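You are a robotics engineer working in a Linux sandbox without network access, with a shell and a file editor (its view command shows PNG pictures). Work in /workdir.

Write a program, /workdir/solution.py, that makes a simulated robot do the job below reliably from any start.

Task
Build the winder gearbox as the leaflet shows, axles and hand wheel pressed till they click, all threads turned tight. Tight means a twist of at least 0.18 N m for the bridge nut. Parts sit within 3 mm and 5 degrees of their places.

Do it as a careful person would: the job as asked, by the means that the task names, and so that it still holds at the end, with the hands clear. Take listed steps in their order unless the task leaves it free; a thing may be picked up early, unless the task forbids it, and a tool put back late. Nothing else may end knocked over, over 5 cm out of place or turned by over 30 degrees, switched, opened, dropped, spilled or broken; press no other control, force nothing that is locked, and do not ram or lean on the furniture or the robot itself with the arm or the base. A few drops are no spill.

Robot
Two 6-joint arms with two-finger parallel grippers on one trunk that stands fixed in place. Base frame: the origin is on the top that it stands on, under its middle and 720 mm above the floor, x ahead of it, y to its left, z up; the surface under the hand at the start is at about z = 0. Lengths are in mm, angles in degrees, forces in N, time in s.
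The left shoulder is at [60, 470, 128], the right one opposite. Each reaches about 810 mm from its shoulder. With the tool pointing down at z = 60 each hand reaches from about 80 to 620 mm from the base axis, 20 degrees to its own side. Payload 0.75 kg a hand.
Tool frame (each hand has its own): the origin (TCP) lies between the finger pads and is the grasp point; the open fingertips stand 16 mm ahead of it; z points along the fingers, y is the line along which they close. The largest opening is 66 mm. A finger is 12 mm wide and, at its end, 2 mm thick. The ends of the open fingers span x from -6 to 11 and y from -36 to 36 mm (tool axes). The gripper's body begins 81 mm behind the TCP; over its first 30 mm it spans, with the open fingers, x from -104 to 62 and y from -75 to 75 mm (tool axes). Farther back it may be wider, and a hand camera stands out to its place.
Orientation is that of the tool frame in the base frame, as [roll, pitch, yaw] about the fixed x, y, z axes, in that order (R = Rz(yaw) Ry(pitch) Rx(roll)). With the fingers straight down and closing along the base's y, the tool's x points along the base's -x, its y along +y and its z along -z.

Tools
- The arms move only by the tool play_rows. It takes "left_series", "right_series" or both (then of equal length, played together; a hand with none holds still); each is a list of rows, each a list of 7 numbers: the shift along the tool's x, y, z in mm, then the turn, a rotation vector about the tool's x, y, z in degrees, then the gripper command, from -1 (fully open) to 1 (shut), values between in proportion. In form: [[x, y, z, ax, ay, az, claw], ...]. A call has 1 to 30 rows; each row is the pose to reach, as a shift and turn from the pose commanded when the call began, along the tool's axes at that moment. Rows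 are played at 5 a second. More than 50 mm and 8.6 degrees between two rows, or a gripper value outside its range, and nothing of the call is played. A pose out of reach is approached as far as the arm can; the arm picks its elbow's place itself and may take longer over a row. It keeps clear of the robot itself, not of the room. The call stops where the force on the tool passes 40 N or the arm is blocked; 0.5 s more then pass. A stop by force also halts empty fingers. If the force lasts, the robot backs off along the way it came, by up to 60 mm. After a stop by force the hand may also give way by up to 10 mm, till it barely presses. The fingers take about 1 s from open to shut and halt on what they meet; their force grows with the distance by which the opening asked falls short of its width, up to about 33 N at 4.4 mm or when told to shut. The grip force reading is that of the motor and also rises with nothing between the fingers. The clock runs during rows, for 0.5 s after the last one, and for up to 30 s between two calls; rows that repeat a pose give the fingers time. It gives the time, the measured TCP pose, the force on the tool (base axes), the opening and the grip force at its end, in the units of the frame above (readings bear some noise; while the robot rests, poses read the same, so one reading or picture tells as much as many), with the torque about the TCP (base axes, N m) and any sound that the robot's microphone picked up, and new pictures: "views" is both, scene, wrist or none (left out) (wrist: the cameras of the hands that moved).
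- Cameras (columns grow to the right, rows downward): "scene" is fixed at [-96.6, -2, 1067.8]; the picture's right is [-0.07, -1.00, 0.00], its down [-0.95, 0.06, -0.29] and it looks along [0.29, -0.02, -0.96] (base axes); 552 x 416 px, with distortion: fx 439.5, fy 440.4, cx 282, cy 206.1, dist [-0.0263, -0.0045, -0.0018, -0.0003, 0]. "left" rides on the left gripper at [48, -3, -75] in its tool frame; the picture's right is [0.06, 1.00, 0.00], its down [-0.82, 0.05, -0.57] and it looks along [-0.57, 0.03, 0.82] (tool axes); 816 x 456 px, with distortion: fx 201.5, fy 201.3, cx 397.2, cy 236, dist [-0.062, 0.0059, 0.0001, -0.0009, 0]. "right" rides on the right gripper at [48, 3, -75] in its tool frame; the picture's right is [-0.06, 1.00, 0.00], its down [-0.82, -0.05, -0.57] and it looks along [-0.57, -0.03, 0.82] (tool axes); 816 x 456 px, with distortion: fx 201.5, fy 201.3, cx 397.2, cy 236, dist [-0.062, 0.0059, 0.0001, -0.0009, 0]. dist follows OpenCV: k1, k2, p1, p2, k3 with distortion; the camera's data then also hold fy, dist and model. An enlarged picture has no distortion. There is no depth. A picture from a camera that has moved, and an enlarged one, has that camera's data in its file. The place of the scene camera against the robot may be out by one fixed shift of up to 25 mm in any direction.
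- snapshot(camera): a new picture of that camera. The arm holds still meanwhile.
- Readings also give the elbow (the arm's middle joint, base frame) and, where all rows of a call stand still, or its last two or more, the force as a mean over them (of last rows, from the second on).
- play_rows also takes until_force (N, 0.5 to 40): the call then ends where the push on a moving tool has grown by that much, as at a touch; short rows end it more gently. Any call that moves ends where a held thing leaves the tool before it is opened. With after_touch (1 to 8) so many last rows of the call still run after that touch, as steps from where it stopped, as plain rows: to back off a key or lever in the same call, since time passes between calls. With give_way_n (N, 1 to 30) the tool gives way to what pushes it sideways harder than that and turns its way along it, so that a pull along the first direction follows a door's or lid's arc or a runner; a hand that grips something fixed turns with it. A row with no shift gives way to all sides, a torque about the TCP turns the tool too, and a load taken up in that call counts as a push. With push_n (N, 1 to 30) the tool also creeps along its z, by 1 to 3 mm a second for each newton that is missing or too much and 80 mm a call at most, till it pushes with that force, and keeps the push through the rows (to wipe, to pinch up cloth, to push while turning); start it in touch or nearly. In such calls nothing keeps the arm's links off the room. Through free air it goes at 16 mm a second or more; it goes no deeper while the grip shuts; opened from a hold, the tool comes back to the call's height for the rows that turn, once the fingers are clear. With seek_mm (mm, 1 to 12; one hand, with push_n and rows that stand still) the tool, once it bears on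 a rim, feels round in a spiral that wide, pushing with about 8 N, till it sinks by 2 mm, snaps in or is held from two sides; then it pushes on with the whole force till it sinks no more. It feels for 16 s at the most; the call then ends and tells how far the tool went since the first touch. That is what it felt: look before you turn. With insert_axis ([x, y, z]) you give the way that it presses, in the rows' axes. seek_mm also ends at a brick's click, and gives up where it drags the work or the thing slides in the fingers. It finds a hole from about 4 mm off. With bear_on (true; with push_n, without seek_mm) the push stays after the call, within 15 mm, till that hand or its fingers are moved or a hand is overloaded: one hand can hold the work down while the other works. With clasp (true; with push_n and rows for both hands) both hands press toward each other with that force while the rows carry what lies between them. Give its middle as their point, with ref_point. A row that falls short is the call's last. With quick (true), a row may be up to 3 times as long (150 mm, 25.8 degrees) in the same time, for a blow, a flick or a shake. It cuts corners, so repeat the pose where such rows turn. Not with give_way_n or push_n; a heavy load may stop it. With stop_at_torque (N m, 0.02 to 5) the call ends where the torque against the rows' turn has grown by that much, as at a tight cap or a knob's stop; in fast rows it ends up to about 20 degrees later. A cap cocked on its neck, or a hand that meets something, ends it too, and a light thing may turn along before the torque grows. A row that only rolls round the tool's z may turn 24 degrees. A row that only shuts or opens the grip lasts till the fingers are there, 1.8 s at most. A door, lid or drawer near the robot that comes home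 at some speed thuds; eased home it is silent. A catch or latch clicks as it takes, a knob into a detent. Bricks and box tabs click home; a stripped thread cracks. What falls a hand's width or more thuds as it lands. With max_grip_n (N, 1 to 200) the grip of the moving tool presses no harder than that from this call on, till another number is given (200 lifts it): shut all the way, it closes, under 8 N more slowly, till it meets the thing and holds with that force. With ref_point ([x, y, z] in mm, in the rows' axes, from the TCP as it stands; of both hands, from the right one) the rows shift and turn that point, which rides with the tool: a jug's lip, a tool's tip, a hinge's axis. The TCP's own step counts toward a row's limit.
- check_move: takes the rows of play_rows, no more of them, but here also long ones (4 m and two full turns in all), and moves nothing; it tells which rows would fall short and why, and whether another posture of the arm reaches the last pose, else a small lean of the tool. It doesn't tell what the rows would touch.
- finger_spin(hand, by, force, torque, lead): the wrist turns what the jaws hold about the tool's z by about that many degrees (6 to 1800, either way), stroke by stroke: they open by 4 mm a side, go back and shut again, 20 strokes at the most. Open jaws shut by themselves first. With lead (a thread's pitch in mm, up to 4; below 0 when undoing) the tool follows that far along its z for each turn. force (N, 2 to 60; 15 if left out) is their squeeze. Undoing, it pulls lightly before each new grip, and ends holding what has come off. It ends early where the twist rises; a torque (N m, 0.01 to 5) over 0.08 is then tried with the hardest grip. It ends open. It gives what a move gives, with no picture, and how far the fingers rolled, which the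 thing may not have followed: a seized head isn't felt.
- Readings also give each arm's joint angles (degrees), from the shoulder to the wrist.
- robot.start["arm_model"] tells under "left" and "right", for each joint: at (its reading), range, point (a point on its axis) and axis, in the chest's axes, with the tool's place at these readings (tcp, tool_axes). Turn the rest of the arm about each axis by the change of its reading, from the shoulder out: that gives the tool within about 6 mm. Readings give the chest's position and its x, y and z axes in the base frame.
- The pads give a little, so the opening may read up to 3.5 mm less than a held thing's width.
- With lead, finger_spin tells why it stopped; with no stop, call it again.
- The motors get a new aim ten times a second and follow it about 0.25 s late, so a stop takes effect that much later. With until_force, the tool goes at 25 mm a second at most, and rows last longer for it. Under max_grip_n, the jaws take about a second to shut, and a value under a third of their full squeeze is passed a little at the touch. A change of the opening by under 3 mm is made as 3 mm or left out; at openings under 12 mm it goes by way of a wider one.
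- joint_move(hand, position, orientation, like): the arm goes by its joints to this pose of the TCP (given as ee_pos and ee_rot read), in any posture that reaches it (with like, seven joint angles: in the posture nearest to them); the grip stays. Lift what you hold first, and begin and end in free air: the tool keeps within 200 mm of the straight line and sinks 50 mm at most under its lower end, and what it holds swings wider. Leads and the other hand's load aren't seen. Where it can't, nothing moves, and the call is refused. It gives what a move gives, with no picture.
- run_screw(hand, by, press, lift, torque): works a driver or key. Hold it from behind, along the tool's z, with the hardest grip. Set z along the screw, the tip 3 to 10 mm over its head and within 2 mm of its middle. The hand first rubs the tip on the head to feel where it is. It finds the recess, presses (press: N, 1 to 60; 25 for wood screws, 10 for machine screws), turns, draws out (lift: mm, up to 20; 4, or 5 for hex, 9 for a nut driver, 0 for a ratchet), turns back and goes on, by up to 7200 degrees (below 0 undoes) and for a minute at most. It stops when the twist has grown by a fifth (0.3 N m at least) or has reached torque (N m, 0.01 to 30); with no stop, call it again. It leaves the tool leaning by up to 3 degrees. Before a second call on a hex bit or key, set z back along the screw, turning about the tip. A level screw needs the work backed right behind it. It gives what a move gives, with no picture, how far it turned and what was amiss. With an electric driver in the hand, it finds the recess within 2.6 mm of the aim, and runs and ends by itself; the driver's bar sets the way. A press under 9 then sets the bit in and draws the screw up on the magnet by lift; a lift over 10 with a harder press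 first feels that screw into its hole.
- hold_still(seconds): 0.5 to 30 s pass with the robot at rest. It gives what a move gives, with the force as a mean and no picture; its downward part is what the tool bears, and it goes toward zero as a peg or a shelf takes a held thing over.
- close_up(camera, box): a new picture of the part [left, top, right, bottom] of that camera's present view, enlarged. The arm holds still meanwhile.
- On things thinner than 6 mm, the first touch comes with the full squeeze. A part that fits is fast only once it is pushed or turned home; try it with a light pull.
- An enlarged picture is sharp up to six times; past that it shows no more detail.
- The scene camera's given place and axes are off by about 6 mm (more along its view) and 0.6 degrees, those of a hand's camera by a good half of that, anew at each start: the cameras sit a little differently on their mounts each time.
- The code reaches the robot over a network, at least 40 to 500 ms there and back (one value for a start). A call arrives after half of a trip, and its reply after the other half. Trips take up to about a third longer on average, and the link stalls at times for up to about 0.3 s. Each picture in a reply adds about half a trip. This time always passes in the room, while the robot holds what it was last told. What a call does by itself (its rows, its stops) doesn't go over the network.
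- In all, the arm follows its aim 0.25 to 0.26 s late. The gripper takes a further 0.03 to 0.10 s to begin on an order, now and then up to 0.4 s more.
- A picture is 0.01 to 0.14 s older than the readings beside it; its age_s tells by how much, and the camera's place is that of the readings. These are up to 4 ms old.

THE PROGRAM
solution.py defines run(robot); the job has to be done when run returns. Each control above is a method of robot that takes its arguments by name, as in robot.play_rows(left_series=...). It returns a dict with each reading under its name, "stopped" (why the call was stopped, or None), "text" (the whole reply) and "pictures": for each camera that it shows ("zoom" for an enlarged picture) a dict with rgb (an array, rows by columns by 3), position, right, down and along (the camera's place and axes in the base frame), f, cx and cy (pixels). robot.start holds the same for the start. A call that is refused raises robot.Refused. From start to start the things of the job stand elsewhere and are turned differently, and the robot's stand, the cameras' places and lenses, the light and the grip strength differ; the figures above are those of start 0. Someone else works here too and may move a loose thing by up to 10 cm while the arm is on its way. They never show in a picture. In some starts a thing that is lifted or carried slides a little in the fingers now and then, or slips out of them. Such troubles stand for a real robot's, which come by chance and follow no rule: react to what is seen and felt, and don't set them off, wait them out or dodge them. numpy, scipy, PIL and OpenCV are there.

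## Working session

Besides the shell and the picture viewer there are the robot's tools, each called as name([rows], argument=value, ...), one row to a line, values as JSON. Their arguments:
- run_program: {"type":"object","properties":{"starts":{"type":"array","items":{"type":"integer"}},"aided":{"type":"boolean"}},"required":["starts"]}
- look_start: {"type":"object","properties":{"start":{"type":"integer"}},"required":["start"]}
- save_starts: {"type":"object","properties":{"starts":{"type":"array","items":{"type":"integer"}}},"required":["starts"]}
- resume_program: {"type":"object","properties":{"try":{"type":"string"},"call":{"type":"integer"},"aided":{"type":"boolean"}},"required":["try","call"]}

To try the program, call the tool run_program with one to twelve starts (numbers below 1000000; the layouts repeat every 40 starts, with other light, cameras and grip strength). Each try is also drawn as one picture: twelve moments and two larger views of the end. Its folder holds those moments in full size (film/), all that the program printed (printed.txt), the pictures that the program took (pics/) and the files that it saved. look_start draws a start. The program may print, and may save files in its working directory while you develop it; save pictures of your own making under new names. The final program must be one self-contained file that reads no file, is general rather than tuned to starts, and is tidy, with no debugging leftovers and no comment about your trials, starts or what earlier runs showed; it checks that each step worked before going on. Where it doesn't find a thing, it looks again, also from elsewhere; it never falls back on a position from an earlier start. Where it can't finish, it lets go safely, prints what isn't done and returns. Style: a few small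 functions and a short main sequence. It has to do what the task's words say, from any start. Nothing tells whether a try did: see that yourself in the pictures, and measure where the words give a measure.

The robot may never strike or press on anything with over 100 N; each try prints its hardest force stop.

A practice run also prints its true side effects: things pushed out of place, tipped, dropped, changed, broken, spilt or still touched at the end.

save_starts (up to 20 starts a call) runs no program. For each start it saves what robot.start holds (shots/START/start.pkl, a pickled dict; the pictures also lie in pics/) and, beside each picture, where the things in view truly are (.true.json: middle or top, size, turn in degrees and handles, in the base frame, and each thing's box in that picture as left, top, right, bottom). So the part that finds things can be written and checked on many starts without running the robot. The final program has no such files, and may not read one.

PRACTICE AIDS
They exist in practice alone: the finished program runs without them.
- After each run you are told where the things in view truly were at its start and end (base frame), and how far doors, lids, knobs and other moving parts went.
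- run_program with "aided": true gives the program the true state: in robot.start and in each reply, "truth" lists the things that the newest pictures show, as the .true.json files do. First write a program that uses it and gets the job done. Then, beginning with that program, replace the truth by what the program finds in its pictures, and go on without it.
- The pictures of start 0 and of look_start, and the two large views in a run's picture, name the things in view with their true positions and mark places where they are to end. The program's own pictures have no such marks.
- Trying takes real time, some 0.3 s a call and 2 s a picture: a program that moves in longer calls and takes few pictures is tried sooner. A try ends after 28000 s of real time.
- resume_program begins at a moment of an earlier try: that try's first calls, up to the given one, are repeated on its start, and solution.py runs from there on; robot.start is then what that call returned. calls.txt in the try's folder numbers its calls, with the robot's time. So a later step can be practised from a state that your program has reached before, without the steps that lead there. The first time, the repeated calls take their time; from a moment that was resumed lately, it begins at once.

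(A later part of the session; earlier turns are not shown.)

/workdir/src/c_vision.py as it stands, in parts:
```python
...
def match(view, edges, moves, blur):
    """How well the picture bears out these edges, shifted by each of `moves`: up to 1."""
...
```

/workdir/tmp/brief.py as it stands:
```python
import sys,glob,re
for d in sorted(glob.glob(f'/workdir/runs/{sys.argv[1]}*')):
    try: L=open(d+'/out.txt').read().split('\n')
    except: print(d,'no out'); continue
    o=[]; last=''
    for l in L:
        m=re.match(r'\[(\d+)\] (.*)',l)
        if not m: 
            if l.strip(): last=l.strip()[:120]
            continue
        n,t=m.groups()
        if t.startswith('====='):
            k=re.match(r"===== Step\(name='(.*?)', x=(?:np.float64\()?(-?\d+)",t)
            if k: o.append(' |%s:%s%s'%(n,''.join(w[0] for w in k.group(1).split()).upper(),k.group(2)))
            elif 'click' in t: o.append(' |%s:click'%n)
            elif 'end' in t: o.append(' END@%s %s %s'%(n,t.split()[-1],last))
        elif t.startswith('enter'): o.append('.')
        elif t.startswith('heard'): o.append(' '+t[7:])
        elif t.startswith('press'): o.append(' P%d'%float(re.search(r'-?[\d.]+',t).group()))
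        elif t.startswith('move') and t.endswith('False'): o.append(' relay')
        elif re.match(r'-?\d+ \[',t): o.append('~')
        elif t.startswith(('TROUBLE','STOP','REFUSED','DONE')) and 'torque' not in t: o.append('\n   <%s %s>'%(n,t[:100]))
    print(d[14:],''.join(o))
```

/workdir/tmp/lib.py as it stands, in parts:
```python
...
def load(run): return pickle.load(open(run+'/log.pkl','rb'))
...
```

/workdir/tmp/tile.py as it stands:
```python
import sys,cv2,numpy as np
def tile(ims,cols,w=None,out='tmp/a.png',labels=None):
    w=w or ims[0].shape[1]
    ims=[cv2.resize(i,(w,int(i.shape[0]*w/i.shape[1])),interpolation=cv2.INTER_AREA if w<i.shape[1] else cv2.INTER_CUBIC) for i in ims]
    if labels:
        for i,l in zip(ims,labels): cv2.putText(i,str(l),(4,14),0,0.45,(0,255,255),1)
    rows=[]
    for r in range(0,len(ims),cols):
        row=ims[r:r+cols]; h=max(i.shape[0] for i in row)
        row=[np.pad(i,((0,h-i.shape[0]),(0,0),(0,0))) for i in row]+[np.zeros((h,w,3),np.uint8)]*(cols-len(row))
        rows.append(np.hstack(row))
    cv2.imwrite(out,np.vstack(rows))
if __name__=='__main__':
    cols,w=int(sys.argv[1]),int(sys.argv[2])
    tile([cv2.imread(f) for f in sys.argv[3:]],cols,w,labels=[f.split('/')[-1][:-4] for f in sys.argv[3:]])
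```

run_program(starts=[1,8,12,30], aided=true)

```text
start 1: the program ran to its end; ended at 765 s after 360 calls; force stops 0; side effects: gb axle2 is still touched; picture: runs/039_start1/film.png
truly, at the start (base frame, mm): gearbox bed middle [309.0, -28.0, 39.0], turned -91.0 degrees; short spacer middle [239.0, 295.0, 4.0], turned 74.0 degrees; medium spacer middle [159.0, 180.0, 9.0], turned -149.0 degrees; long spacer middle [214.0, 97.0, 13.0], turned 132.0 degrees; input gear middle [205.0, -313.0, 34.0], turned 73.0 degrees; double gear middle [277.0, -288.0, 9.0], turned -77.0 degrees; double gear middle [282.0, -402.0, 9.0], turned 165.0 degrees; double gear middle [137.0, -142.0, 9.0], turned -129.0 degrees; output gear middle [377.0, -245.0, 10.0], turned -63.0 degrees; pillar middle [230.0, -23.0, 24.0], turned -66.0 degrees; pillar middle [400.0, 410.0, 24.0], turned -168.0 degrees; gearbox bridge middle [400.0, -10.0, 15.0], turned -90.0 degrees; gear axle middle [350.0, 314.0, 38.0], turned -72.0 degrees; gear axle middle [362.0, 278.0, 38.0], turned -72.0 degrees; gear axle middle [373.0, 242.0, 38.0], turned -72.0 degrees; gear axle middle [385.0, 206.0, 38.0], turned -72.0 degrees
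truly, at the end (base frame, mm): gearbox bed middle [309.0, -28.0, 39.0], turned -91.0 degrees; short spacer middle [239.0, 295.0, 4.0], turned 74.0 degrees; medium spacer middle [159.0, 180.0, 9.0], turned -149.0 degrees; long spacer middle [214.0, 97.0, 13.0], turned 132.0 degrees; input gear middle [205.0, -313.0, 34.0], turned 73.0 degrees; double gear middle [277.0, -288.0, 9.0], turned -77.0 degrees; double gear middle [282.0, -402.0, 9.0], turned 165.0 degrees; double gear middle [137.0, -142.0, 9.0], turned -129.0 degrees; output gear middle [377.0, -245.0, 10.0], turned -63.0 degrees; pillar middle [230.0, -23.0, 24.0], turned -66.0 degrees; pillar middle [400.0, 410.0, 24.0], turned -168.0 degrees; gearbox bridge middle [400.0, -10.0, 15.0], turned -90.0 degrees; gear axle middle [308.0, -100.0, 38.0], turned -76.0 degrees; gear axle middle [308.0, -64.0, 38.0], turned -117.0 degrees; gear axle middle [235.0, 478.0, 223.0], turned -50.0 degrees; gear axle middle [386.0, 207.0, 38.0], turned -73.0 degrees

start 8: the program ran to its end; ended at 838 s after 399 calls; force stops 0; side effects: gb axle0 is still touched; gb axle1 is still touched; picture: runs/039_start8/film.png
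truly, at the start (base frame, mm): gearbox bed middle [287.0, -13.0, 39.0], turned -91.0 degrees; short spacer middle [296.0, 424.0, 4.0], turned -78.0 degrees; medium spacer middle [287.0, 227.0, 9.0], turned -65.0 degrees; long spacer middle [324.0, 286.0, 13.0], turned -64.0 degrees; input gear middle [318.0, -413.0, 34.0], turned -102.0 degrees; double gear middle [193.0, -479.0, 9.0], turned -145.0 degrees; double gear middle [356.0, -315.0, 9.0], turned -136.0 degrees; double gear middle [222.0, -195.0, 9.0], turned 143.0 degrees; output gear middle [119.0, -266.0, 10.0], turned -4.0 degrees; pillar middle [94.0, 177.0, 24.0], turned 152.0 degrees; pillar middle [365.0, 101.0, 24.0], turned -11.0 degrees; gearbox bridge middle [386.0, -109.0, 15.0], turned -87.0 degrees; gear axle middle [400.0, 314.0, 38.0], turned -88.0 degrees; gear axle middle [401.0, 276.0, 38.0], turned -88.0 degrees; gear axle middle [402.0, 238.0, 38.0], turned -88.0 degrees; gear axle middle [403.0, 200.0, 38.0], turned -88.0 degrees
truly, at the end (base frame, mm): gearbox bed middle [269.0, -2.0, 39.0], turned -99.0 degrees; short spacer middle [296.0, 424.0, 4.0], turned -78.0 degrees; medium spacer middle [287.0, 227.0, 9.0], turned -65.0 degrees; long spacer middle [324.0, 286.0, 13.0], turned -64.0 degrees; input gear middle [318.0, -413.0, 34.0], turned -102.0 degrees; double gear middle [193.0, -479.0, 9.0], turned -145.0 degrees; double gear middle [356.0, -315.0, 9.0], turned -136.0 degrees; double gear middle [222.0, -195.0, 9.0], turned 143.0 degrees; output gear middle [119.0, -266.0, 10.0], turned -4.0 degrees; pillar middle [94.0, 177.0, 24.0], turned 152.0 degrees; pillar middle [365.0, 101.0, 24.0], turned -11.0 degrees; gearbox bridge middle [386.0, -109.0, 15.0], turned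 -87.0 degrees; gear axle middle [260.0, -76.0, 39.0], turned -114.0 degrees; gear axle middle [262.0, -79.0, 78.0], turned -122.0 degrees; gear axle middle [402.0, 238.0, 38.0], turned -89.0 degrees; gear axle middle [403.0, 200.0, 38.0], turned -89.0 degrees

start 12: the program ran to its end; ended at 1230 s after 727 calls; force stops 0; side effects: wh leaflet was pushed out of place; gb bridge is still touched; picture: runs/039_start12/film.png
truly, at the start (base frame, mm): gearbox bed middle [203.0, 41.0, 39.0], turned -93.0 degrees; short spacer middle [227.0, 352.0, 4.0], turned -31.0 degrees; medium spacer middle [185.0, 319.0, 9.0], turned -103.0 degrees; long spacer middle [279.0, 286.0, 13.0], turned -163.0 degrees; input gear middle [115.0, -162.0, 34.0], turned 7.0 degrees; double gear middle [256.0, -194.0, 9.0], turned -90.0 degrees; double gear middle [341.0, -147.0, 9.0], turned 163.0 degrees; double gear middle [92.0, -233.0, 9.0], turned 129.0 degrees; output gear middle [296.0, -334.0, 10.0], turned 96.0 degrees; pillar middle [255.0, 319.0, 24.0], turned 118.0 degrees; pillar middle [125.0, 371.0, 24.0], turned 141.0 degrees; gearbox bridge middle [319.0, 32.0, 15.0], turned -74.0 degrees; gear axle middle [336.0, 380.0, 38.0], turned -90.0 degrees; gear axle middle [336.0, 342.0, 38.0], turned -90.0 degrees; gear axle middle [336.0, 304.0, 38.0], turned -90.0 degrees; gear axle middle [335.0, 266.0, 38.0], turned -90.0 degrees
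truly, at the end (base frame, mm): gearbox bed middle [196.0, 51.0, 39.0], turned -94.0 degrees; short spacer middle [196.0, 51.0, 20.0], turned -78.0 degrees; medium spacer middle [194.0, 15.0, 25.0], turned -144.0 degrees; long spacer middle [192.0, -21.0, 29.0], turned 166.0 degrees; input gear middle [201.0, 124.0, 50.0], turned -4.0 degrees; double gear middle [196.0, 51.0, 33.0], turned -72.0 degrees; double gear middle [199.0, 88.0, 25.0], turned -167.0 degrees; double gear middle [194.0, 15.0, 42.0], turned 122.0 degrees; output gear middle [192.0, -22.0, 53.0], turned 142.0 degrees; pillar middle [203.0, 166.0, 40.0], turned 89.0 degrees; pillar middle [189.0, -64.0, 40.0], turned -87.0 degrees; gearbox bridge middle [208.0, 88.0, 104.0], turned -75.0 degrees; gear axle middle [201.0, 124.0, 38.0], turned -165.0 degrees; gear axle middle [199.0, 87.0, 38.0], turned -121.0 degrees; gear axle middle [196.0, 51.0, 38.0], turned -120.0 degrees; gear axle middle [194.0, 15.0, 38.0], turned -115.0 degrees

start 30: the program ran to its end; ended at 486 s after 252 calls; force stops 0; side effects: gb axle1 is still touched; picture: runs/039_start30/film.png
truly, at the start (base frame, mm): gearbox bed middle [297.0, -2.0, 39.0], turned -93.0 degrees; short spacer middle [227.0, 122.0, 4.0], turned 7.0 degrees; medium spacer middle [319.0, 167.0, 9.0], turned -24.0 degrees; long spacer middle [263.0, 184.0, 13.0], turned -42.0 degrees; input gear middle [257.0, -310.0, 34.0], turned 66.0 degrees; double gear middle [303.0, -200.0, 9.0], turned -63.0 degrees; double gear middle [187.0, -358.0, 9.0], turned -168.0 degrees; double gear middle [313.0, -517.0, 9.0], turned -126.0 degrees; output gear middle [402.0, -305.0, 10.0], turned -70.0 degrees; pillar middle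 [302.0, 260.0, 24.0], turned 53.0 degrees; pillar middle [220.0, 172.0, 24.0], turned -165.0 degrees; gearbox bridge middle [394.0, -8.0, 15.0], turned -85.0 degrees; gear axle middle [403.0, 393.0, 38.0], turned -93.0 degrees; gear axle middle [401.0, 355.0, 38.0], turned -93.0 degrees; gear axle middle [398.0, 317.0, 38.0], turned -93.0 degrees; gear axle middle [396.0, 279.0, 38.0], turned -93.0 degrees
truly, at the end (base frame, mm): gearbox bed middle [307.0, -1.0, 39.0], turned -88.0 degrees; short spacer middle [227.0, 122.0, 4.0], turned 7.0 degrees; medium spacer middle [319.0, 167.0, 9.0], turned -24.0 degrees; long spacer middle [263.0, 184.0, 13.0], turned -42.0 degrees; input gear middle [257.0, -310.0, 34.0], turned 66.0 degrees; double gear middle [303.0, -200.0, 9.0], turned -63.0 degrees; double gear middle [187.0, -358.0, 9.0], turned -168.0 degrees; double gear middle [313.0, -517.0, 9.0], turned -126.0 degrees; output gear middle [402.0, -305.0, 10.0], turned -70.0 degrees; pillar middle [302.0, 260.0, 24.0], turned 53.0 degrees; pillar middle [220.0, 172.0, 24.0], turned -165.0 degrees; gearbox bridge middle [394.0, -8.0, 15.0], turned -85.0 degrees; gear axle middle [310.0, -72.0, 38.0], turned -103.0 degrees; gear axle middle [301.0, -71.0, 67.0], turned -107.0 degrees; gear axle middle [399.0, 316.0, 38.0], turned -93.0 degrees; gear axle middle [396.0, 278.0, 38.0], turned -93.0 degrees
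```

```bash
cd /workdir; python3 tmp/brief.py 039; grep -h confirm runs/039*/out.txt | head -30
```

```text
039_start1  |87:A72 relay.. snap |138:A36....
   <186 STOP stopped in row 4 (left hand): the held thing left the tool; the commanded pose is now the measu>
   <186 TROUBLE stopped in row 4 (left hand): the held thing left the tool; the commanded pose is now the me> |224:A36
   <235 TROUBLE the bed is not where it was> pop |258:click P72 P72
   <300 TROUBLE an axle or the hand wheel does not click> |324:click P72 P72 pop snap
   <360 TROUBLE an axle or the hand wheel does not click> END@360 765.20 <run_path>.Trouble: an axle or the hand wheel does not click
039_start12  |69:A72. snap |97:A36. snap |134:A0. snap |160:A-36. snap |186:A-72. snap |225:SS0. |249:MS36. pop |268:click P36 snap |280:LS72 pop. |300:click P72 snap |311:IG-72. |336:DG-36
   <347 TROUBLE the bed is not where it was> |371:DG-36 pop. |383:click P-36 snap |401:DG0. |428:DG36 pop.~~ |451:click P36 snap |461:OG72. pop |480:click P72 snap |496:P-115. |516:P115.
   <541 TROUBLE the pillar is stuck above its seat> |565:P115. |585:B0 pop........
   <638 TROUBLE the bridge does not go on> |661:click P72 P36 pop P0 snap P-36
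   <727 TROUBLE the input gear is not where it was> END@727 1229.50 <run_path>.Trouble: the input gear is not where it was
039_start30  |67:A72... snap
   <100 STOP stopped in row 4 (left hand): the held thing left the tool; the commanded pose is now the measu> pop
   <100 TROUBLE stopped in row 4 (left hand): the held thing left the tool; the commanded pose is now the me> |142:A72....
   <198 TROUBLE the bed is not where it was> |221:A72
   <225 TROUBLE the bed is not where it was> |248:A72
   <252 TROUBLE the bed is not where it was> END@252 485.30 <run_path>.Trouble: the bed is not where it was
039_start8  |67:A72........ snap
   <145 STOP stopped in row 4 (left hand): the held thing left the tool; the commanded pose is now the measu> pop
   <145 TROUBLE stopped in row 4 (left hand): the held thing left the tool; the commanded pose is now the me> |183:A72
   <185 TROUBLE the axle is not where it was> |226:A72 snap. pop.......
   <309 TROUBLE the axle does not go on> |332:A72........
   <399 TROUBLE the axle does not go on> END@399 837.90 <run_path>.Trouble: the axle does not go on
[70] confirm [ 275.22 -408.52    0.25]
[75] confirm [221.81  91.15   0.8 ]
[79] confirm [169.4  175.8    1.58]
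[83] confirm [244.41 342.96  -6.56]
[87] confirm [249.99 288.21   2.8 ]
[216] confirm [221.7   91.02   1.13]
[220] confirm [169.31 175.82   2.03]
[224] confirm [250.09 288.26   3.37]
[61] confirm [275.49 286.76   0.51]
[65] confirm [181.79 319.79   0.04]
[69] confirm [224.28 353.    -0.05]
[59] confirm [262.3  182.73   0.07]
[63] confirm [318.14 164.59  -1.29]
[67] confirm [225.1  120.26  -0.89]
[129] confirm [ 300.86 -201.1     0.1 ]
[134] confirm [262.49 182.52  -0.32]
[138] confirm [317.83 164.97  -0.89]
[142] confirm [225.31 120.33  -0.66]
[59] confirm [323.03 287.52   0.07]
[63] confirm [287.81 227.71  -0.9 ]
[67] confirm [293.87 425.8    0.19]
[175] confirm [323.21 287.57  -0.18]
[179] confirm [287.87 227.68  -1.16]
[183] confirm [294.05 425.88   0.01]
[213] confirm [ 360.58 -313.73    1.22]
[218] confirm [323.64 287.44  -0.38]
[222] confirm [287.69 227.38  -2.  ]
[226] confirm [293.95 425.98  -0.17]
```

```bash
cd /workdir; cat > tmp/ex.py <<'EOF'
import sys,re,pickle
run,a,b=sys.argv[1],int(sys.argv[2]),int(sys.argv[3]); names=sys.argv[4].split(',') if len(sys.argv)>4 else []
L=pickle.load(open(f'/workdir/runs/{run}/log.pkl','rb')); lines=open(f'/workdir/runs/{run}/out.txt').read().split('\n')
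base=int(re.findall(r'\[(\d+)\] ===== end',' '.join(lines))[0])-len(L)+1
cen=[]
for l in lines:
    m=re.match(r'\[(\d+)\] (.*)',l)
    if not m or not a<=int(m.group(1))<=b: continue
    n,t=int(m.group(1)),m.group(2)
    if 'centre' in t: cen.append(re.sub(r'\s+',' ',t[9:])); continue
    if t.startswith('found') or 'fit see_held' in t: continue
    tr=''
    if t.startswith(('enter','held','down','click','heard','gripped')): tr=[(x['centre'],x['tilt']) for x in L[n-base][2].get('truth') or [] if any(k in x['name'] for k in names) and ('axle' not in x['name'] or x['centre'][2]>38.5)]
    if cen and t.startswith(('enter','click')): t+=' c%d%s'%(len(cen),cen[-1]); cen=[]
    print(n,re.sub(r'\s+',' ',t)[:170],tr or '')
EOF
python3 tmp/ex.py 039_start8 67 146 axle;  python3 tmp/ex.py 039_start30 67 100 axle
```

```text
67  fit locate 169 0.52 [0.08 0.29 0.44 0. ] 
67 confirm [293.87 425.8 0.19] 
67 ===== Step(name='axle', x=72.7, z=6.0, entry=16.0) t 185.40 
67 move axle [398.09 316.57 6. ] 3.82 left (16, 135, 105) True 
69  fit locate 101 0.77 [ 0.54 0.38 -0.01 0.01] 
71  fit locate 101 0.67 [-0.51 0.11 0.3 0.02] 
73 gripped 4.60 [ 0.92 0.37 26.63] 
75 ===== held t 200.90 
78 held [0.53 0.63] [ 0.05 -0.81 -0.02] [ 0.81 -0.01 0.43] [([285.0, -83.0, 66.0], 0)]
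78  fit see_bed 250 0.95 [ 0.6 -0.37 -0.06 0.01] 
88 enter [-0.05 0.76 8.52 -0.25 0.09] F [-0.8, 2.4, 4.0] w 4.60 c8[ 1.24 -1.21] [([286.0, -86.0, 47.0], 1)]
90 held [0.79 0.63] [ 0.02 -0.1 -0.01] [-0.07 -0.03 0.1 ] [([286.0, -85.0, 65.0], 1)]
90  fit see_bed 250 0.94 [-0.2 -0.07 -0.23 0.06] 
93 enter [ 0.46 0.05 8.58 -0.18 0.12] F [-3.4, 11.0, 2.9] w 4.60 c2[ 0.24 -0.12] [([285.0, -86.0, 47.0], 1)]
95 held [0.76 0.61] [ 0.04 -0.1 -0.01] [-0.08 -0.04 0.09] [([285.0, -85.0, 64.0], 0)]
95  fit see_bed 251 0.94 [ 0.24 0.01 -0.03 -0.07] 
97 enter [-0.5 -0.71 9.84 -0.21 0.24] F [-1.7, 4.7, 6.4] w 4.60 c1[ 0.25 -0.47] [([285.0, -85.0, 48.0], 1)]
99 held [0.77 0.62] [-0.03 -0.09 0.01] [-0.17 0.05 0.07] [([286.0, -86.0, 65.0], 1)]
99  fit see_bed 251 0.95 [-0.09 -0.02 -0.18 0. ] 
109 enter [ 0.65 -0.02 8.7 -0.14 0.05] F [-4.1, 8.4, 3.9] w 4.60 c8[-0.6 0.6] [([285.0, -85.0, 47.0], 1)]
111 held [0.8 0.66] [ 0.01 -0.07 -0. ] [-0.12 -0.05 0.07] [([285.0, -85.0, 64.0], 0)]
111  fit see_bed 250 0.93 [0.06 0.05 0.01 0.03] 
114 enter [-0.85 2.38 9.87 0.47 0.38] F [-5.7, 16.3, 2.9] w 4.60 c2[-0.35 0.33] [([288.0, -85.0, 48.0], 1)]
116 held [0.76 0.62] [ 0.02 -0.05 -0.01] [-0.06 -0. 0.05] [([285.0, -85.0, 65.0], 0)]
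116  fit see_bed 251 0.94 [-0.11 0.07 -0.08 -0.06] 
120 enter [ 1.2 -1.35 9.93 -0.36 -0.18] F [-5.7, 17.4, 3.0] w 4.60 c3[ 0.38 -0.1 ] [([284.0, -85.0, 48.0], 1)]
122 held [0.78 0.63] [-0.02 0.02 0.01] [-0.05 0.07 -0.03] [([286.0, -85.0, 64.0], 1)]
122  fit see_bed 249 0.92 [-0.03 0.04 0.05 0.02] 
132 enter [-0.25 -0.7 9.75 0.19 -0.03] F [-3.6, 9.4, 5.4] w 4.60 c8[ 0.28 -0.85] [([285.0, -84.0, 48.0], 0)]
134 held [0.84 0.67] [ 0. 0.01 -0. ] [-0.07 -0. -0.03] [([285.0, -86.0, 66.0], 1)]
134  fit see_bed 253 0.93 [ 0.12 -0.23 0.06 0.05] 
136 enter [ 0.79 0.98 5.9 -0.65 0.57] F [-5.5, 12.9, 0.8] w 4.60 c1[ 0.08 -0.59] [([286.0, -86.0, 44.0], 2)]
137 heard: snap 
137 down [ 0.85 0.82 -0.05 0.33 -0.17] F [8.0, -20.6, 0.8] w 4.60 
145 STOP stopped in row 4 (left hand): the held thing left the tool; the commanded pose is now the measured one 
145 heard: pop 
145 TROUBLE stopped in row 4 (left hand): the held thing left the tool; the commanded pose is now the measured one 
67  fit locate 170 0.67 [ 0.14 0.14 0.32 -0. ] 
67 confirm [225.1 120.26 -0.89] 
67 ===== Step(name='axle', x=72.7, z=6.0, entry=16.0) t 165.70 
67 move axle [401.54 390.69 6. ] 3.40 left (16, 135, 120) True 
69  fit locate 101 0.56 [-0.01 0.62 -0.26 0. ] 
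71  fit locate 101 0.79 [-1.37 -0.64 -0.04 0.01] 
73 gripped 4.50 [-0.43 0.86 26.76] 
75 ===== held t 179.30 
78 held [0.63 0.5 ] [-0.01 -0.17 0. ] [ 0.43 -0.07 0.19] [([294.0, -74.0, 65.0], 1)]
78  fit see_bed 361 0.76 [ 0.51 -0.37 -0.16 0.07] 
82 enter [-0.45 -0.6 10.99 -0.2 -0.11] F [-3.9, 9.9, 5.8] w 4.50 c3[-0.2 0.18] [([295.0, -76.0, 48.0], 1)]
84 held [0.58 0.56] [-0. -0.04 -0. ] [ 0.09 -0.03 0.1 ] [([293.0, -76.0, 64.0], 1)]
84  fit see_bed 360 0.75 [-0.08 -0.35 -0.21 -0.01] 
86 enter [-0.06 0.35 6.99 0.47 -0.18] F [-1.4, 3.9, 1.8] w 4.50 c1[ 0.13 -0.17] [([294.0, -76.0, 44.0], 3)]
88 held [0.72 0.55] [ 0.04 0.03 -0.01] [-0.14 -0.02 0.04] [([295.0, -75.0, 64.0], 1)]
88  fit see_bed 365 0.78 [0.18 0.26 0.05 0.05] 
91 enter [0.85 1.26 4.85 0.29 0.01] F [-1.8, 5.6, 1.8] w 4.50 c2[0.24 0.2 ] [([294.0, -75.0, 42.0], 1)]
92 heard: snap 
92 down [ 0.34 0.27 1.32 -0.21 0.07] F [1.8, -3.1, 7.3] w 4.50 
100 STOP stopped in row 4 (left hand): the held thing left the tool; the commanded pose is now the measured one 
100 heard: pop 
100 TROUBLE stopped in row 4 (left hand): the held thing left the tool; the commanded pose is now the measured one 
```

```bash
cd /workdir; python3 tmp/ex.py 039_start1 138 236 axle | grep -v "fit locate\|confirm" | cut -c1-200; python3 tmp/ex.py 039_start12 200 640 bed | grep -v "fit locate\|confirm" | cut -c1-150
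```

```text
138  fit see_bed 513 0.80 [ 0.05 -0.03 -0.26 -0.04] 
138 seated 0.70 -1.60 
138 ===== Step(name='axle', x=36.35, z=6.0, entry=16.0) t 324.60 
138 move axle [371.5 267.95 6. ] 3.53 left (16, 150, 120) True 
145 gripped 4.60 [ 1.44 -0.03 26.9 ] 
147 ===== held t 344.40 
150 held [0.61 0.61] [-0.04 -0.48 0.01] [-1.38 -0.05 -0.92] [([305.0, -61.0, 65.0], 0)]
150  fit see_bed 317 0.79 [0.52 1.14 0.27 0.05] 
156 enter [-0.79 -0.24 7.78 0.38 -0.26] F [-4.1, 8.6, 2.6] w 4.60 c5[-0.31 0.37] [([308.0, -63.0, 47.0], 1)]
158 held [0.75 0.62] [ 0.03 -0.03 -0.01] [-0.01 -0.01 0.02] [([309.0, -64.0, 67.0], 0)]
158  fit see_bed 335 0.93 [ 0.24 -0.07 -0.33 0.08] 
164 enter [-0.55 -1.14 7.91 -0.06 0.33] F [-3.3, 7.4, 2.6] w 4.60 c5[-0.07 0.02] [([308.0, -63.0, 47.0], 1)]
166 held [0.75 0.6 ] [ 0.01 0.01 -0. ] [-0.08 -0.04 -0.02] [([308.0, -62.0, 65.0], 0)]
166  fit see_bed 323 0.88 [-0.18 -0.15 -0.31 -0.01] 
171 enter [-0.72 -0.15 8.92 -0.14 0.15] F [-2.4, 7.1, 3.5] w 4.60 c4[-0.08 0.54] [([307.0, -63.0, 47.0], 0)]
173 held [0.8 0.63] [ 0.02 -0.05 -0.01] [-0.1 -0.01 0.05] [([307.0, -62.0, 66.0], 0)]
173  fit see_bed 324 0.87 [ 0.46 -0.11 0.07 -0.05] 
177 enter [-0.31 -0.91 5.9 0.53 -0.4 ] F [-2.4, 5.5, 2.0] w 4.60 c3[0.35 0.21] [([308.0, -64.0, 45.0], 1)]
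178 down [-0.34 -0.84 0.53 -0.26 0.22] F [8.5, -16.5, -0.5] w 4.60 [([308.0, -63.0, 39.0], 1)]
186 STOP stopped in row 4 (left hand): the held thing left the tool; the commanded pose is now the measured one 
186 TROUBLE stopped in row 4 (left hand): the held thing left the tool; the commanded pose is now the measured one 
224 ===== Step(name='axle', x=36.35, z=6.0, entry=16.0) t 506.90 
224 move axle [385.7 233. 6. ] 3.63 left (16, 150, 120) True 
230 gripped 4.60 [-0.05 -1.02 27.44] [([308.0, -64.0, 39.0], 0)]
232 ===== held t 521.90 
235 held [0.48 0.49] [-0.31 0.43 0.1 ] [4.95 0.11 2.7 ] [([316.0, -72.0, 101.0], 17)]
235  fit see_bed 513 0.39 [ 0.76 1.85 0.3 -0.18] 
235  fit see_bed 515 0.43 [-0.14 0.07 0.26 -0.33] 
235 TROUBLE the bed is not where it was 
236 heard: pop [([316.0, -70.0, 160.0], 17)]
207 enter [0.06 0.78 4.81 1.01 0.19] F [-0.8, 3.5, 1.9] w 4.60 c6[-0.86 0.4 ] [([199.0, 49.0, 39.0], 0)]
208 heard: snap [([199.0, 49.0, 39.0], 0)]
208 down [ 0.31 0.11 -0.14 0.04 0.05] F [2.4, -7.4, 3.7] w 4.60 [([199.0, 49.0, 39.0], 0)]
220 click 0 48 [6.5, -14.5, 24.0] [-0.38 6.35 9.94] [([199.0, 49.0, 39.0], 0)]
225  fit see_bed 589 0.10 [-0.47 -0.57 -0. 0.13] 
225  fit see_bed 557 0.78 [-0.56 0.67 -0.03 0.96] 
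225 seated 0.74 -0.20 
225 ===== Step(name='short spacer', x=0, z=16, entry=70) t 384.30 
225 move short spacer [224.28 353. -0.05] 0.19 left (0, 135, 90) True 
231 gripped 12.20 [0.04 1.18 3.21] [([196.0, 51.0, 39.0], 0)]
233 ===== held t 396.40 
236 held [0.74 0.57] [ 0. -0.01 0. ] [-0.5 0.06 -0.15] [([196.0, 51.0, 39.0], 0)]
236  fit see_bed 497 0.78 [0.3 0.24 0.16 0.04] 
244 enter [-0.13 -0.03 48.21 0.15 1.44] F [-0.6, 2.0, 3.9] w 12.20 c7[0.01 0.48] [([196.0, 51.0, 39.0], 0)]
245 down [-0.41 0.1 1.32 0.08 0.2 ] F [1.2, -1.7, 13.0] w 12.20 [([196.0, 51.0, 39.0], 0)]
249  fit see_bed 551 0.79 [-0.07 -0.27 0.04 0.05] 
249 seated 0.58 1.20 
249 ===== Step(name='medium spacer', x=36.35, z=16, entry=70) t 418.60 
249 move medium spacer [181.79 319.79 0.04] 0.06 left (0, 135, 90) True 
255 gripped 12.20 [-1.72 0.27 10.07] [([196.0, 51.0, 39.0], 0)]
257 ===== held t 431.30 
260 held [0.85 0.75] [ 0.01 0.07 -0. ] [-0.8 0.07 -0.24] [([196.0, 51.0, 39.0], 0)]
260  fit see_bed 576 0.75 [ 0.07 0.07 -0.04 -0.07] 
263 enter [-0.15 0.9 48.52 0.5 1.27] F [-0.9, 2.6, 2.2] w 12.20 c2[-0.38 -0.22] [([196.0, 51.0, 39.0], 0)]
264 heard: pop [([196.0, 51.0, 39.0], 0)]
264 down [0.31 0.23 1.12 0.45 0.03] F [1.0, -3.9, 7.7] w 12.20 [([196.0, 51.0, 39.0], 0)]
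268  fit see_bed 781 0.76 [ 0.08 0.06 0.02 -0.01] 
268 seated 0.55 -2.30 
268 ===== click t 448.40 
268 press axle 36.35 right 255 
271  fit see_bed 684 0.60 [-0.69 -0.2 -0.06 -0. ] 
278 heard: snap [([196.0, 51.0, 39.0], 0)]
278 click 1 4 [-2.9, -10.8, 5.8] [ 1.3 1. -0.56] c4[0.36 0.09] [([196.0, 51.0, 39.0], 0)]
280 ===== Step(name='long spacer', x=72.7, z=16, entry=70) t 472.10 
280 move long spacer [275.49 286.76 0.51] 0.00 left (0, 135, 105) True 
287 gripped 12.20 [-0.76 -0.03 17.06] [([196.0, 51.0, 39.0], 0)]
289 ===== held t 488.60 
292 held [0.78 0.67] [ 0.03 -0.08 -0.01] [0.27 0.06 0.01] [([196.0, 51.0, 39.0], 0)]
292  fit see_bed 580 0.81 [0.39 0.35 0.06 0.03] 
295 heard: pop [([196.0, 51.0, 39.0], 0)]
295 enter [-1.07 0.94 46.53 1.19 1.19] F [-4.4, 13.4, -2.2] w 12.20 c2[0.45 0.09] [([196.0, 51.0, 39.0], 0)]
296 down [-0.23 0.71 2.17 0.24 0.02] F [-0.1, 0.9, 7.7] w 12.20 [([196.0, 51.0, 39.0], 0)]
300  fit see_bed 798 0.71 [ 0.05 0.03 -0.03 0.05] 
300 seated 0.54 -2.30 
300 ===== click t 505.70 
300 press axle 72.70 left 105 
302  fit see_bed 737 0.74 [ 0.03 -0.01 0. -0.01] 
309 heard: snap [([196.0, 51.0, 39.0], 0)]
309 click 1 8 [0.1, -0.2, 13.5] [ 0.54 -0.06 -0.44] c3[-0.26 -0.47] [([196.0, 51.0, 39.0], 0)]
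311 ===== Step(name='input gear', x=-72.7, z=16, entry=70) t 520.90 
311 move input gear [ 111.91 -160.3 0. ] 4.31 right (24, 255, 255) True 
318 gripped 12.90 [-1.81 -0.14 52.96] [([196.0, 51.0, 39.0], 0)]
320 ===== held t 540.60 
324 held [0.64 0.52] [-0.02 0.08 -0.12] [-0.2 -0.05 -0.01] [([196.0, 51.0, 39.0], 0)]
324  fit see_bed 477 0.59 [-0.37 -0.24 -0.01 -0.07] 
332 held [0.71 0.69] [-0.21 -0.02 -0.22] [-0.05 -0.01 0.01] [([196.0, 51.0, 39.0], 0)]
332 enter [-0.37 -0.73 47.12 -0.66 0.26] F [-3.2, -15.2, -2.0] w 13.90 c6[ 0.2 -0.24] [([196.0, 51.0, 39.0], 0)]
336  fit see_bed 820 0.47 [-0.2 -0.32 0.02 0.11] 
336 seated 0.69 -0.90 
336 ===== Step(name='double gear', x=-36.35, z=16, entry=70) t 560.70 
336 move double gear [ 338. -147.9 0. ] 2.41 right (8, 225, 255) True 
342 gripped 26.10 [-0.49 -0.5 12.79] [([196.0, 51.0, 39.0], 0)]
344 ===== held t 574.00 
347 held [0.66 0.51] [ 0.01 -0.05 -0.11] [-0.24 -0.13 -0.11] [([196.0, 51.0, 39.0], 0)]
347  fit see_bed 454 0.41 [ 0.43 -0. 0.03 0.08] 
347  fit see_bed 454 0.41 [ 0.43 -0. 0.03 0.08] 
347 TROUBLE the bed is not where it was 
371 ===== Step(name='double gear', x=-36.35, z=16, entry=70) t 627.50 
371 ===== held t 627.50 
374 held [0.65 0.5 ] [ 0.05 -0.08 0.09] [ 0.01 -0.04 -0.08] [([196.0, 51.0, 39.0], 0)]
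374  fit see_bed 506 0.47 [ 0.54 -0.15 0. 0.06] 
378 heard: pop [([196.0, 51.0, 39.0], 0)]
378 enter [ 0.37 0.05 48.53 -0.3 0.53] F [-1.5, -6.1, 0.5] w 26.10 c3[-0.32 -0.15] [([196.0, 51.0, 39.0], 0)]
379 down [ 0.68 0.08 -0.37 0.07 -0.2 ] F [0.3, 2.5, 5.9] w 26.10 [([196.0, 51.0, 39.0], 0)]
383  fit see_bed 1077 0.48 [-0.43 0.13 -0.02 -0.12] 
383 seated 0.41 -0.20 
383 ===== click t 649.30 
383 press axle -36.35 left 105 
386  fit see_bed 753 0.74 [ 0.34 0.31 -0.09 0.14] 
399 heard: snap [([196.0, 51.0, 39.0], 0)]
399 click 1 8 [-0.8, 1.0, 14.4] [-0.03 -0.21 -0.18] c8[-1.15 1.33] [([196.0, 51.0, 39.0], 0)]
401 ===== Step(name='double gear', x=0, z=25, entry=70) t 679.50 
401 move double gear [ 253.01 -193.5 0. ] 0.80 right (0, 240, 255) True 
408 gripped 26.10 [ 0.16 1.18 11.96] [([196.0, 51.0, 39.0], 0)]
410 ===== held t 696.20 
413 held [0.68 0.53] [ 0.02 -0.03 -0.03] [ 0.01 -0.1 -0.01] [([196.0, 51.0, 39.0], 0)]
413  fit see_bed 649 0.57 [-0.24 -0.82 0.06 0.02] 
423 enter [-0.16 -0.3 36.15 -0.65 0.62] F [-3.6, -17.4, -2.0] w 26.10 c8[ 0.83 -0.45] [([196.0, 51.0, 39.0], 0)]
424 down [-0.04 -0.32 -0.1 -0.13 0.15] F [0.6, 3.9, 6.8] w 26.10 [([196.0, 51.0, 39.0], 0)]
428  fit see_bed 1114 0.58 [-0.32 0.66 0.01 -0.11] 
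428 seated 0.51 -0.90 
428 ===== Step(name='double gear', x=36.35, z=34, entry=70) t 720.00 
428 move double gear [ 88.71 -230.2 0. ] 0.12 right (0, 270, 255) True 
434 gripped 25.70 [-0.48 -0.41 12.28] [([196.0, 51.0, 39.0], 0)]
436 ===== held t 734.20 
439 held [0.66 0.51] [ 0.01 -0.02 -0.13] [-0.33 -0.14 -0.13] [([196.0, 51.0, 39.0], 0)]
439  fit see_bed 711 0.64 [ 0.4 -0.4 0.01 -0.07] 
444 heard: pop [([196.0, 51.0, 39.0], 0)]
444 enter [ 0.69 0.57 30.17 -0.83 0.62] F [-0.4, -4.1, 1.7] w 25.70 c4[-0.02 0.13] [([196.0, 51.0, 39.0], 0)]
445 down [ 0.01 0.12 6.28 -0.02 0.03] F [2.6, 5.8, 13.2] w 25.70 [([196.0, 51.0, 39.0], 0)]
446 3 [ 0.35 -0.1 6.16 -0.02 -0.11] F [2.3, 9.5, 8.7] w 25.70 
447 6 [-0.32 -1.06 3.35 -0.02 -0.12] F [1.1, 3.7, 4.1] w 25.70 
451  fit see_bed 874 0.62 [ 0.18 0.15 -0.02 0.04] 
451 seated 0.47 -1.60 
451 ===== click t 754.90 
451 press axle 36.35 right 255 
453  fit see_bed 536 0.79 [-0.32 0.11 -0.03 -0.11] 
459 heard: snap [([196.0, 51.0, 39.0], 0)]
459 click 1 4 [-0.5, -2.1, 7.8] [ 0.67 0.52 -0.89] c3[ 0.44 -0.28] [([196.0, 51.0, 39.0], 0)]
461 ===== Step(name='output gear', x=72.7, z=43, entry=70) t 769.20 
461 move output gear [ 290.92 -334.08 0. ] 0.00 right (0, 210, 255) True 
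467 gripped 28.40 [-0.35 0.49 13.45] [([196.0, 51.0, 39.0], 0)]
469 ===== held t 781.90 
472 held [0.3 0.65] [ 0.24 -0.88 0.38] [-1.48 -0.23 -0.56] [([196.0, 51.0, 39.0], 0)]
472  fit see_bed 465 0.64 [ 0.01 -0.11 0.03 0.15] 
475 enter [-0.76 0.21 19.81 -0.67 1.33] F [-1.1, -5.5, 1.6] w 28.40 c2[-0.39 -0.34] [([196.0, 51.0, 39.0], 0)]
476 heard: pop [([196.0, 51.0, 39.0], 0)]
476 down [-0.6 -0.6 -0.26 -0.1 0.03] F [1.3, 3.3, 6.7] w 28.40 [([196.0, 51.0, 39.0], 0)]
480  fit see_bed 772 0.56 [ 0.17 -0.04 -0.08 0.03] 
480 seated 0.68 -0.90 
480 ===== click t 797.80 
480 press axle 72.70 left 105 
483  fit see_bed 514 0.73 [0.04 0.62 0.16 0.05] 
494 heard: snap [([196.0, 51.0, 39.0], 0)]
494 click 1 8 [-0.4, 2.0, 10.2] [ 0.04 -0.1 -0.44] c7[ 0.45 -0.13] [([196.0, 51.0, 39.0], 0)]
496 ===== Step(name='pillar', x=-115.0, z=16, entry=78) t 825.90 
496 move pillar [251.29 320.73 0. ] 0.01 left (0, 135, 105) True 
502 gripped 12.90 [-1.7 0.98 35.21] [([196.0, 51.0, 39.0], 0)]
504 ===== held t 838.60 
507 held [0.92 0.83] [-0.05 0.12 -0. ] [-0.49 0.03 -0.12] [([196.0, 51.0, 39.0], 0)]
507  fit see_bed 339 0.58 [ 0.08 -0.41 -0.03 -0.12] 
511 enter [-0.4 0.57 55.24 1.23 1.74] F [-2.2, 3.8, 0.4] w 12.90 c3[0.01 0.3 ] [([196.0, 51.0, 39.0], 0)]
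512 down [-0.77 0.71 0.71 0.08 0.18] F [1.3, -1.2, 9.7] w 12.90 [([196.0, 51.0, 39.0], 0)]
516  fit see_bed 773 0.62 [-0.26 0.13 -0.03 -0.01] 
516 seated 0.82 -2.30 
516 ===== Step(name='pillar', x=115.0, z=16, entry=78) t 855.00 
516 move pillar [122.03 371.44 0. ] 12.95 left (-16, 120, 255) True 
522 gripped 12.90 [-0.47 -1.14 35.44] [([196.0, 51.0, 39.0], 0)]
524 ===== held t 880.20 
527 held [0.97 0.82] [ 0.1 0.14 -0.01] [ 0.01 -0.03 -0.05] [([196.0, 51.0, 39.0], 0)]
527  fit see_bed 261 0.68 [ 0.21 0.38 -0.04 -0.21] 
536 enter [ 0.28 -0.09 56.96 -0.07 -1.14] F [-2.5, 6.0, -0.2] w 12.90 c8[0.15 0.19] [([196.0, 51.0, 39.0], 0)]
537 down [0.2 0.01 1.18 0.05 0.11] F [2.1, -3.2, 6.1] w 12.90 [([196.0, 51.0, 39.0], 0)]
541  fit see_bed 624 0.59 [0.01 0.13 0.03 0.04] 
541 seated 0.83 6.80 
541 TROUBLE the pillar is stuck above its seat 
565 ===== Step(name='pillar', x=115.0, z=16, entry=78) t 951.90 
565 move pillar [185.36 -62.69 22.81] 0.66 right (0, 270, 270) True 
571 gripped 12.20 [-1.18 1.38 33.67] [([196.0, 51.0, 39.0], 0)]
573 ===== held t 979.30 
576 held [0.77 0.8 ] [ 0.43 -0.32 -0.04] [-3.31 -0.28 5.24] [([196.0, 51.0, 39.0], 0)]
576  fit see_bed 360 0.62 [-0.23 -0.96 -0.12 0.23] 
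580 enter [ 0.18 0.15 54.77 0.91 -0.23] F [-0.4, -3.6, 1.4] w 11.90 c3[-0.53 -0.26] [([196.0, 51.0, 39.0], 0)]
581 down [-0.11 0.34 1.34 0.1 -0.02] F [2.1, 3.0, 13.0] w 11.90 [([196.0, 51.0, 39.0], 0)]
585  fit see_bed 645 0.49 [ 0.53 -0.29 0. 0.15] 
585 seated 0.81 -0.90 
585 ===== Step(name='bridge', x=0, z=64, entry=78) t 993.90 
585 move bridge [305.82 67.28 12. ] 0.06 left (0, np.float64(105.3), np.float64(86.47265238937187)) True 
592 gripped 29.40 [ 0.54 -0.43 2.14] [([196.0, 51.0, 39.0], 0)]
594 ===== held t 1012.40 
597 held [0.62 0.64] [-0.1 -0.5 0.14] [-0.62 -0.03 -1.52] [([196.0, 51.0, 39.0], 0)]
597  fit see_bed 148 0.83 [-0.07 0.65 -0.1 -0.21] 
600 heard: pop [([196.0, 51.0, 39.0], 0)]
600 enter [ 1.38 0.54 17.26 0.08 0.21] F [-0.9, 1.4, 15.1] w 29.40 c2[ 0.16 -0.12] [([196.0, 51.0, 39.0], 0)]
602 held [0.79 0.64] [-0. 0.15 0.13] [ 0.25 -0.01 0.11] [([196.0, 51.0, 39.0], 0)]
602  fit see_bed 146 0.85 [ 0.12 0.02 0. -0.06] 
605 enter [ 1.23 0.52 17.29 -0.01 0.67] F [-2.7, 7.8, 10.5] w 29.40 c2[ 0.11 -0.34] [([196.0, 51.0, 39.0], 0)]
607 held [0.8 0.65] [-0. 0.26 -0.12] [-0.05 0. 0.05] [([196.0, 51.0, 39.0], 0)]
607  fit see_bed 143 0.84 [ 0.13 0.15 0.13 -0. ] 
609 enter [-0.24 -0.05 17.17 -0. 0.63] F [-0.7, 6.7, 11.0] w 29.40 c1[ 0.58 -0.15] [([196.0, 51.0, 39.0], 0)]
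611 held [0.83 0.67] [ 0. 0.26 -0. ] [-0.05 0.05 0.06] [([196.0, 51.0, 39.0], 0)]
611  fit see_bed 140 0.85 [-0.64 -0.04 -0.15 0.09] 
613 enter [ 2.72 1.03 17.02 0. 0.49] F [-1.4, 7.8, 11.9] w 29.40 c1[-0.12 0.58] [([196.0, 51.0, 39.0], 0)]
615 held [0.8 0.66] [-0. 0.23 0.02] [-0.01 -0.09 0.05] [([196.0, 51.0, 39.0], 0)]
615  fit see_bed 142 0.87 [ 0.18 0.13 0.09 -0.13] 
619 enter [ 1.81 2.23 17.07 0.61 0.33] F [-0.8, 4.6, 11.7] w 29.40 c3[-0.4 0.43] [([196.0, 51.0, 39.0], 0)]
621 held [0.8 0.65] [0. 0.22 0.09] [-0. 0.05 0.06] [([196.0, 51.0, 39.0], 0)]
621  fit see_bed 142 0.83 [ 0.18 -0.29 -0.06 0. ] 
624 enter [ 1. -0.54 16.89 -0.09 0.15] F [-2.9, 8.9, 10.2] w 29.40 c2[-0.09 0.21] [([196.0, 51.0, 39.0], 0)]
626 held [0.79 0.64] [0. 0.15 0.08] [-0.02 0.04 0.04] [([196.0, 51.0, 39.0], 0)]
626  fit see_bed 140 0.82 [-0.28 0.15 -0.06 0.05] 
633 enter [-0.54 1.31 16.85 0.12 0.71] F [-2.5, 8.9, 11.1] w 29.40 c6[-0.44 -0.32] [([196.0, 51.0, 39.0], 0)]
635 held [0.8 0.63] [-0. 0.23 -0.11] [-0.05 0.03 0.02] [([196.0, 51.0, 39.0], 0)]
635  fit see_bed 143 0.85 [-0.08 0.03 0.26 0. ] 
638 enter [ 3.42 0.1 16.65 -0.16 0.73] F [-1.5, 5.2, 10.7] w 29.40 c2[ 0.23 -0.33] [([196.0, 51.0, 39.0], 0)]
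638 TROUBLE the bridge does not go on 
```

View /workdir/runs/039_start12/film.png

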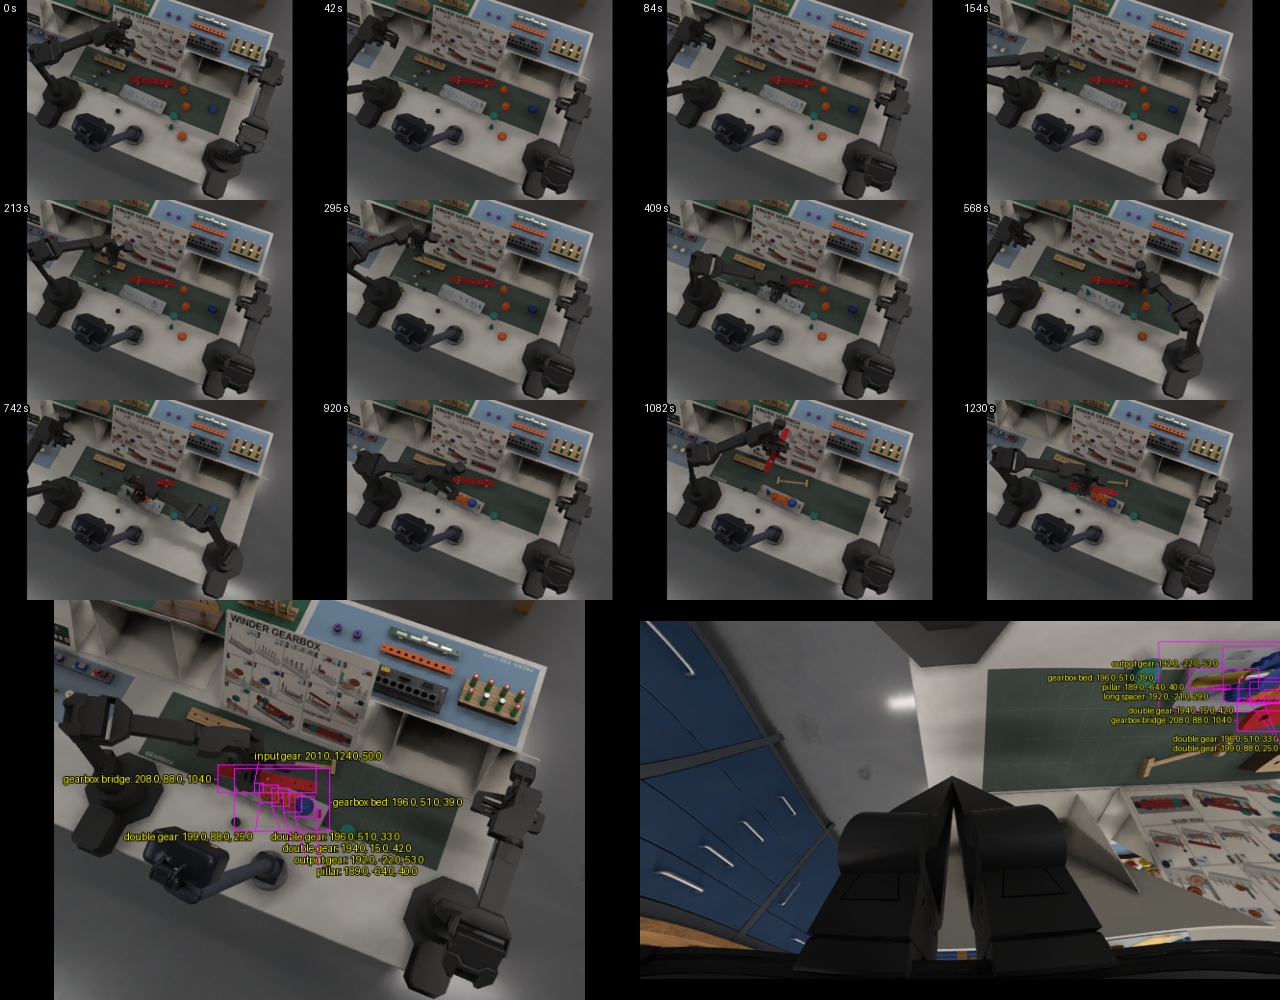

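```bash
cd /workdir; R=runs/039_start12; grep "found bridge" $R/out.txt; python3 - <<'EOF'
import pickle
L=pickle.load(open('/workdir/runs/039_start12/log.pkl','rb')); last={}
for i,(n,k,r) in enumerate(L):
    for t in r.get('truth') or []:
        if 'axle' in t['name'] or 'gear' in t['name'].split() or 'pillar' in t['name'] or 'spacer' in t['name']: continue
        v=(t['centre'],t['yaw'])
        if last.get(t['name'])!=v and i<600: print(i,t['name'],v)
        last[t['name']]=v
EOF
python3 tmp/tile.py 3 600 $R/m347_see_bed.jpg $R/m541_seated.jpg $R/m58[6-9]_locate.jpg $R/m590_locate.jpg $R/m597_see_held.jpg $R/m597_see_bed.jpg; cp tmp/a.png tmp/b.png
```

```text
[56] found bridge 0.46 [316.15  32.14  12.  ] -74.70
[565] found bridge 0.38 [305.82  67.28  12.  ] -74.70
0 gearbox bed ([203.0, 41.0, 39.0], -93.0)
0 gearbox bridge ([319.0, 32.0, 15.0], -74.0)
93 gearbox bed ([203.0, 42.0, 39.0], -93.0)
95 gearbox bed ([202.0, 42.0, 39.0], -93.0)
130 gearbox bed ([200.0, 45.0, 41.0], -95.0)
132 gearbox bed ([200.0, 46.0, 39.0], -95.0)
156 gearbox bed ([199.0, 48.0, 39.0], -95.0)
182 gearbox bed ([199.0, 49.0, 39.0], -95.0)
221 gearbox bed ([196.0, 51.0, 40.0], -94.0)
223 gearbox bed ([196.0, 51.0, 39.0], -94.0)
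592 gearbox bridge ([318.0, 32.0, 15.0], -74.0)
593 gearbox bridge ([318.0, 32.0, 35.0], -74.0)
594 gearbox bridge ([319.0, 31.0, 99.0], -74.0)
595 gearbox bridge ([193.0, 11.0, 112.0], -93.0)
596 gearbox bridge ([192.0, 15.0, 99.0], -93.0)
598 gearbox bridge ([194.0, 15.0, 85.0], -93.0)
599 gearbox bridge ([194.0, 14.0, 85.0], -93.0)
```

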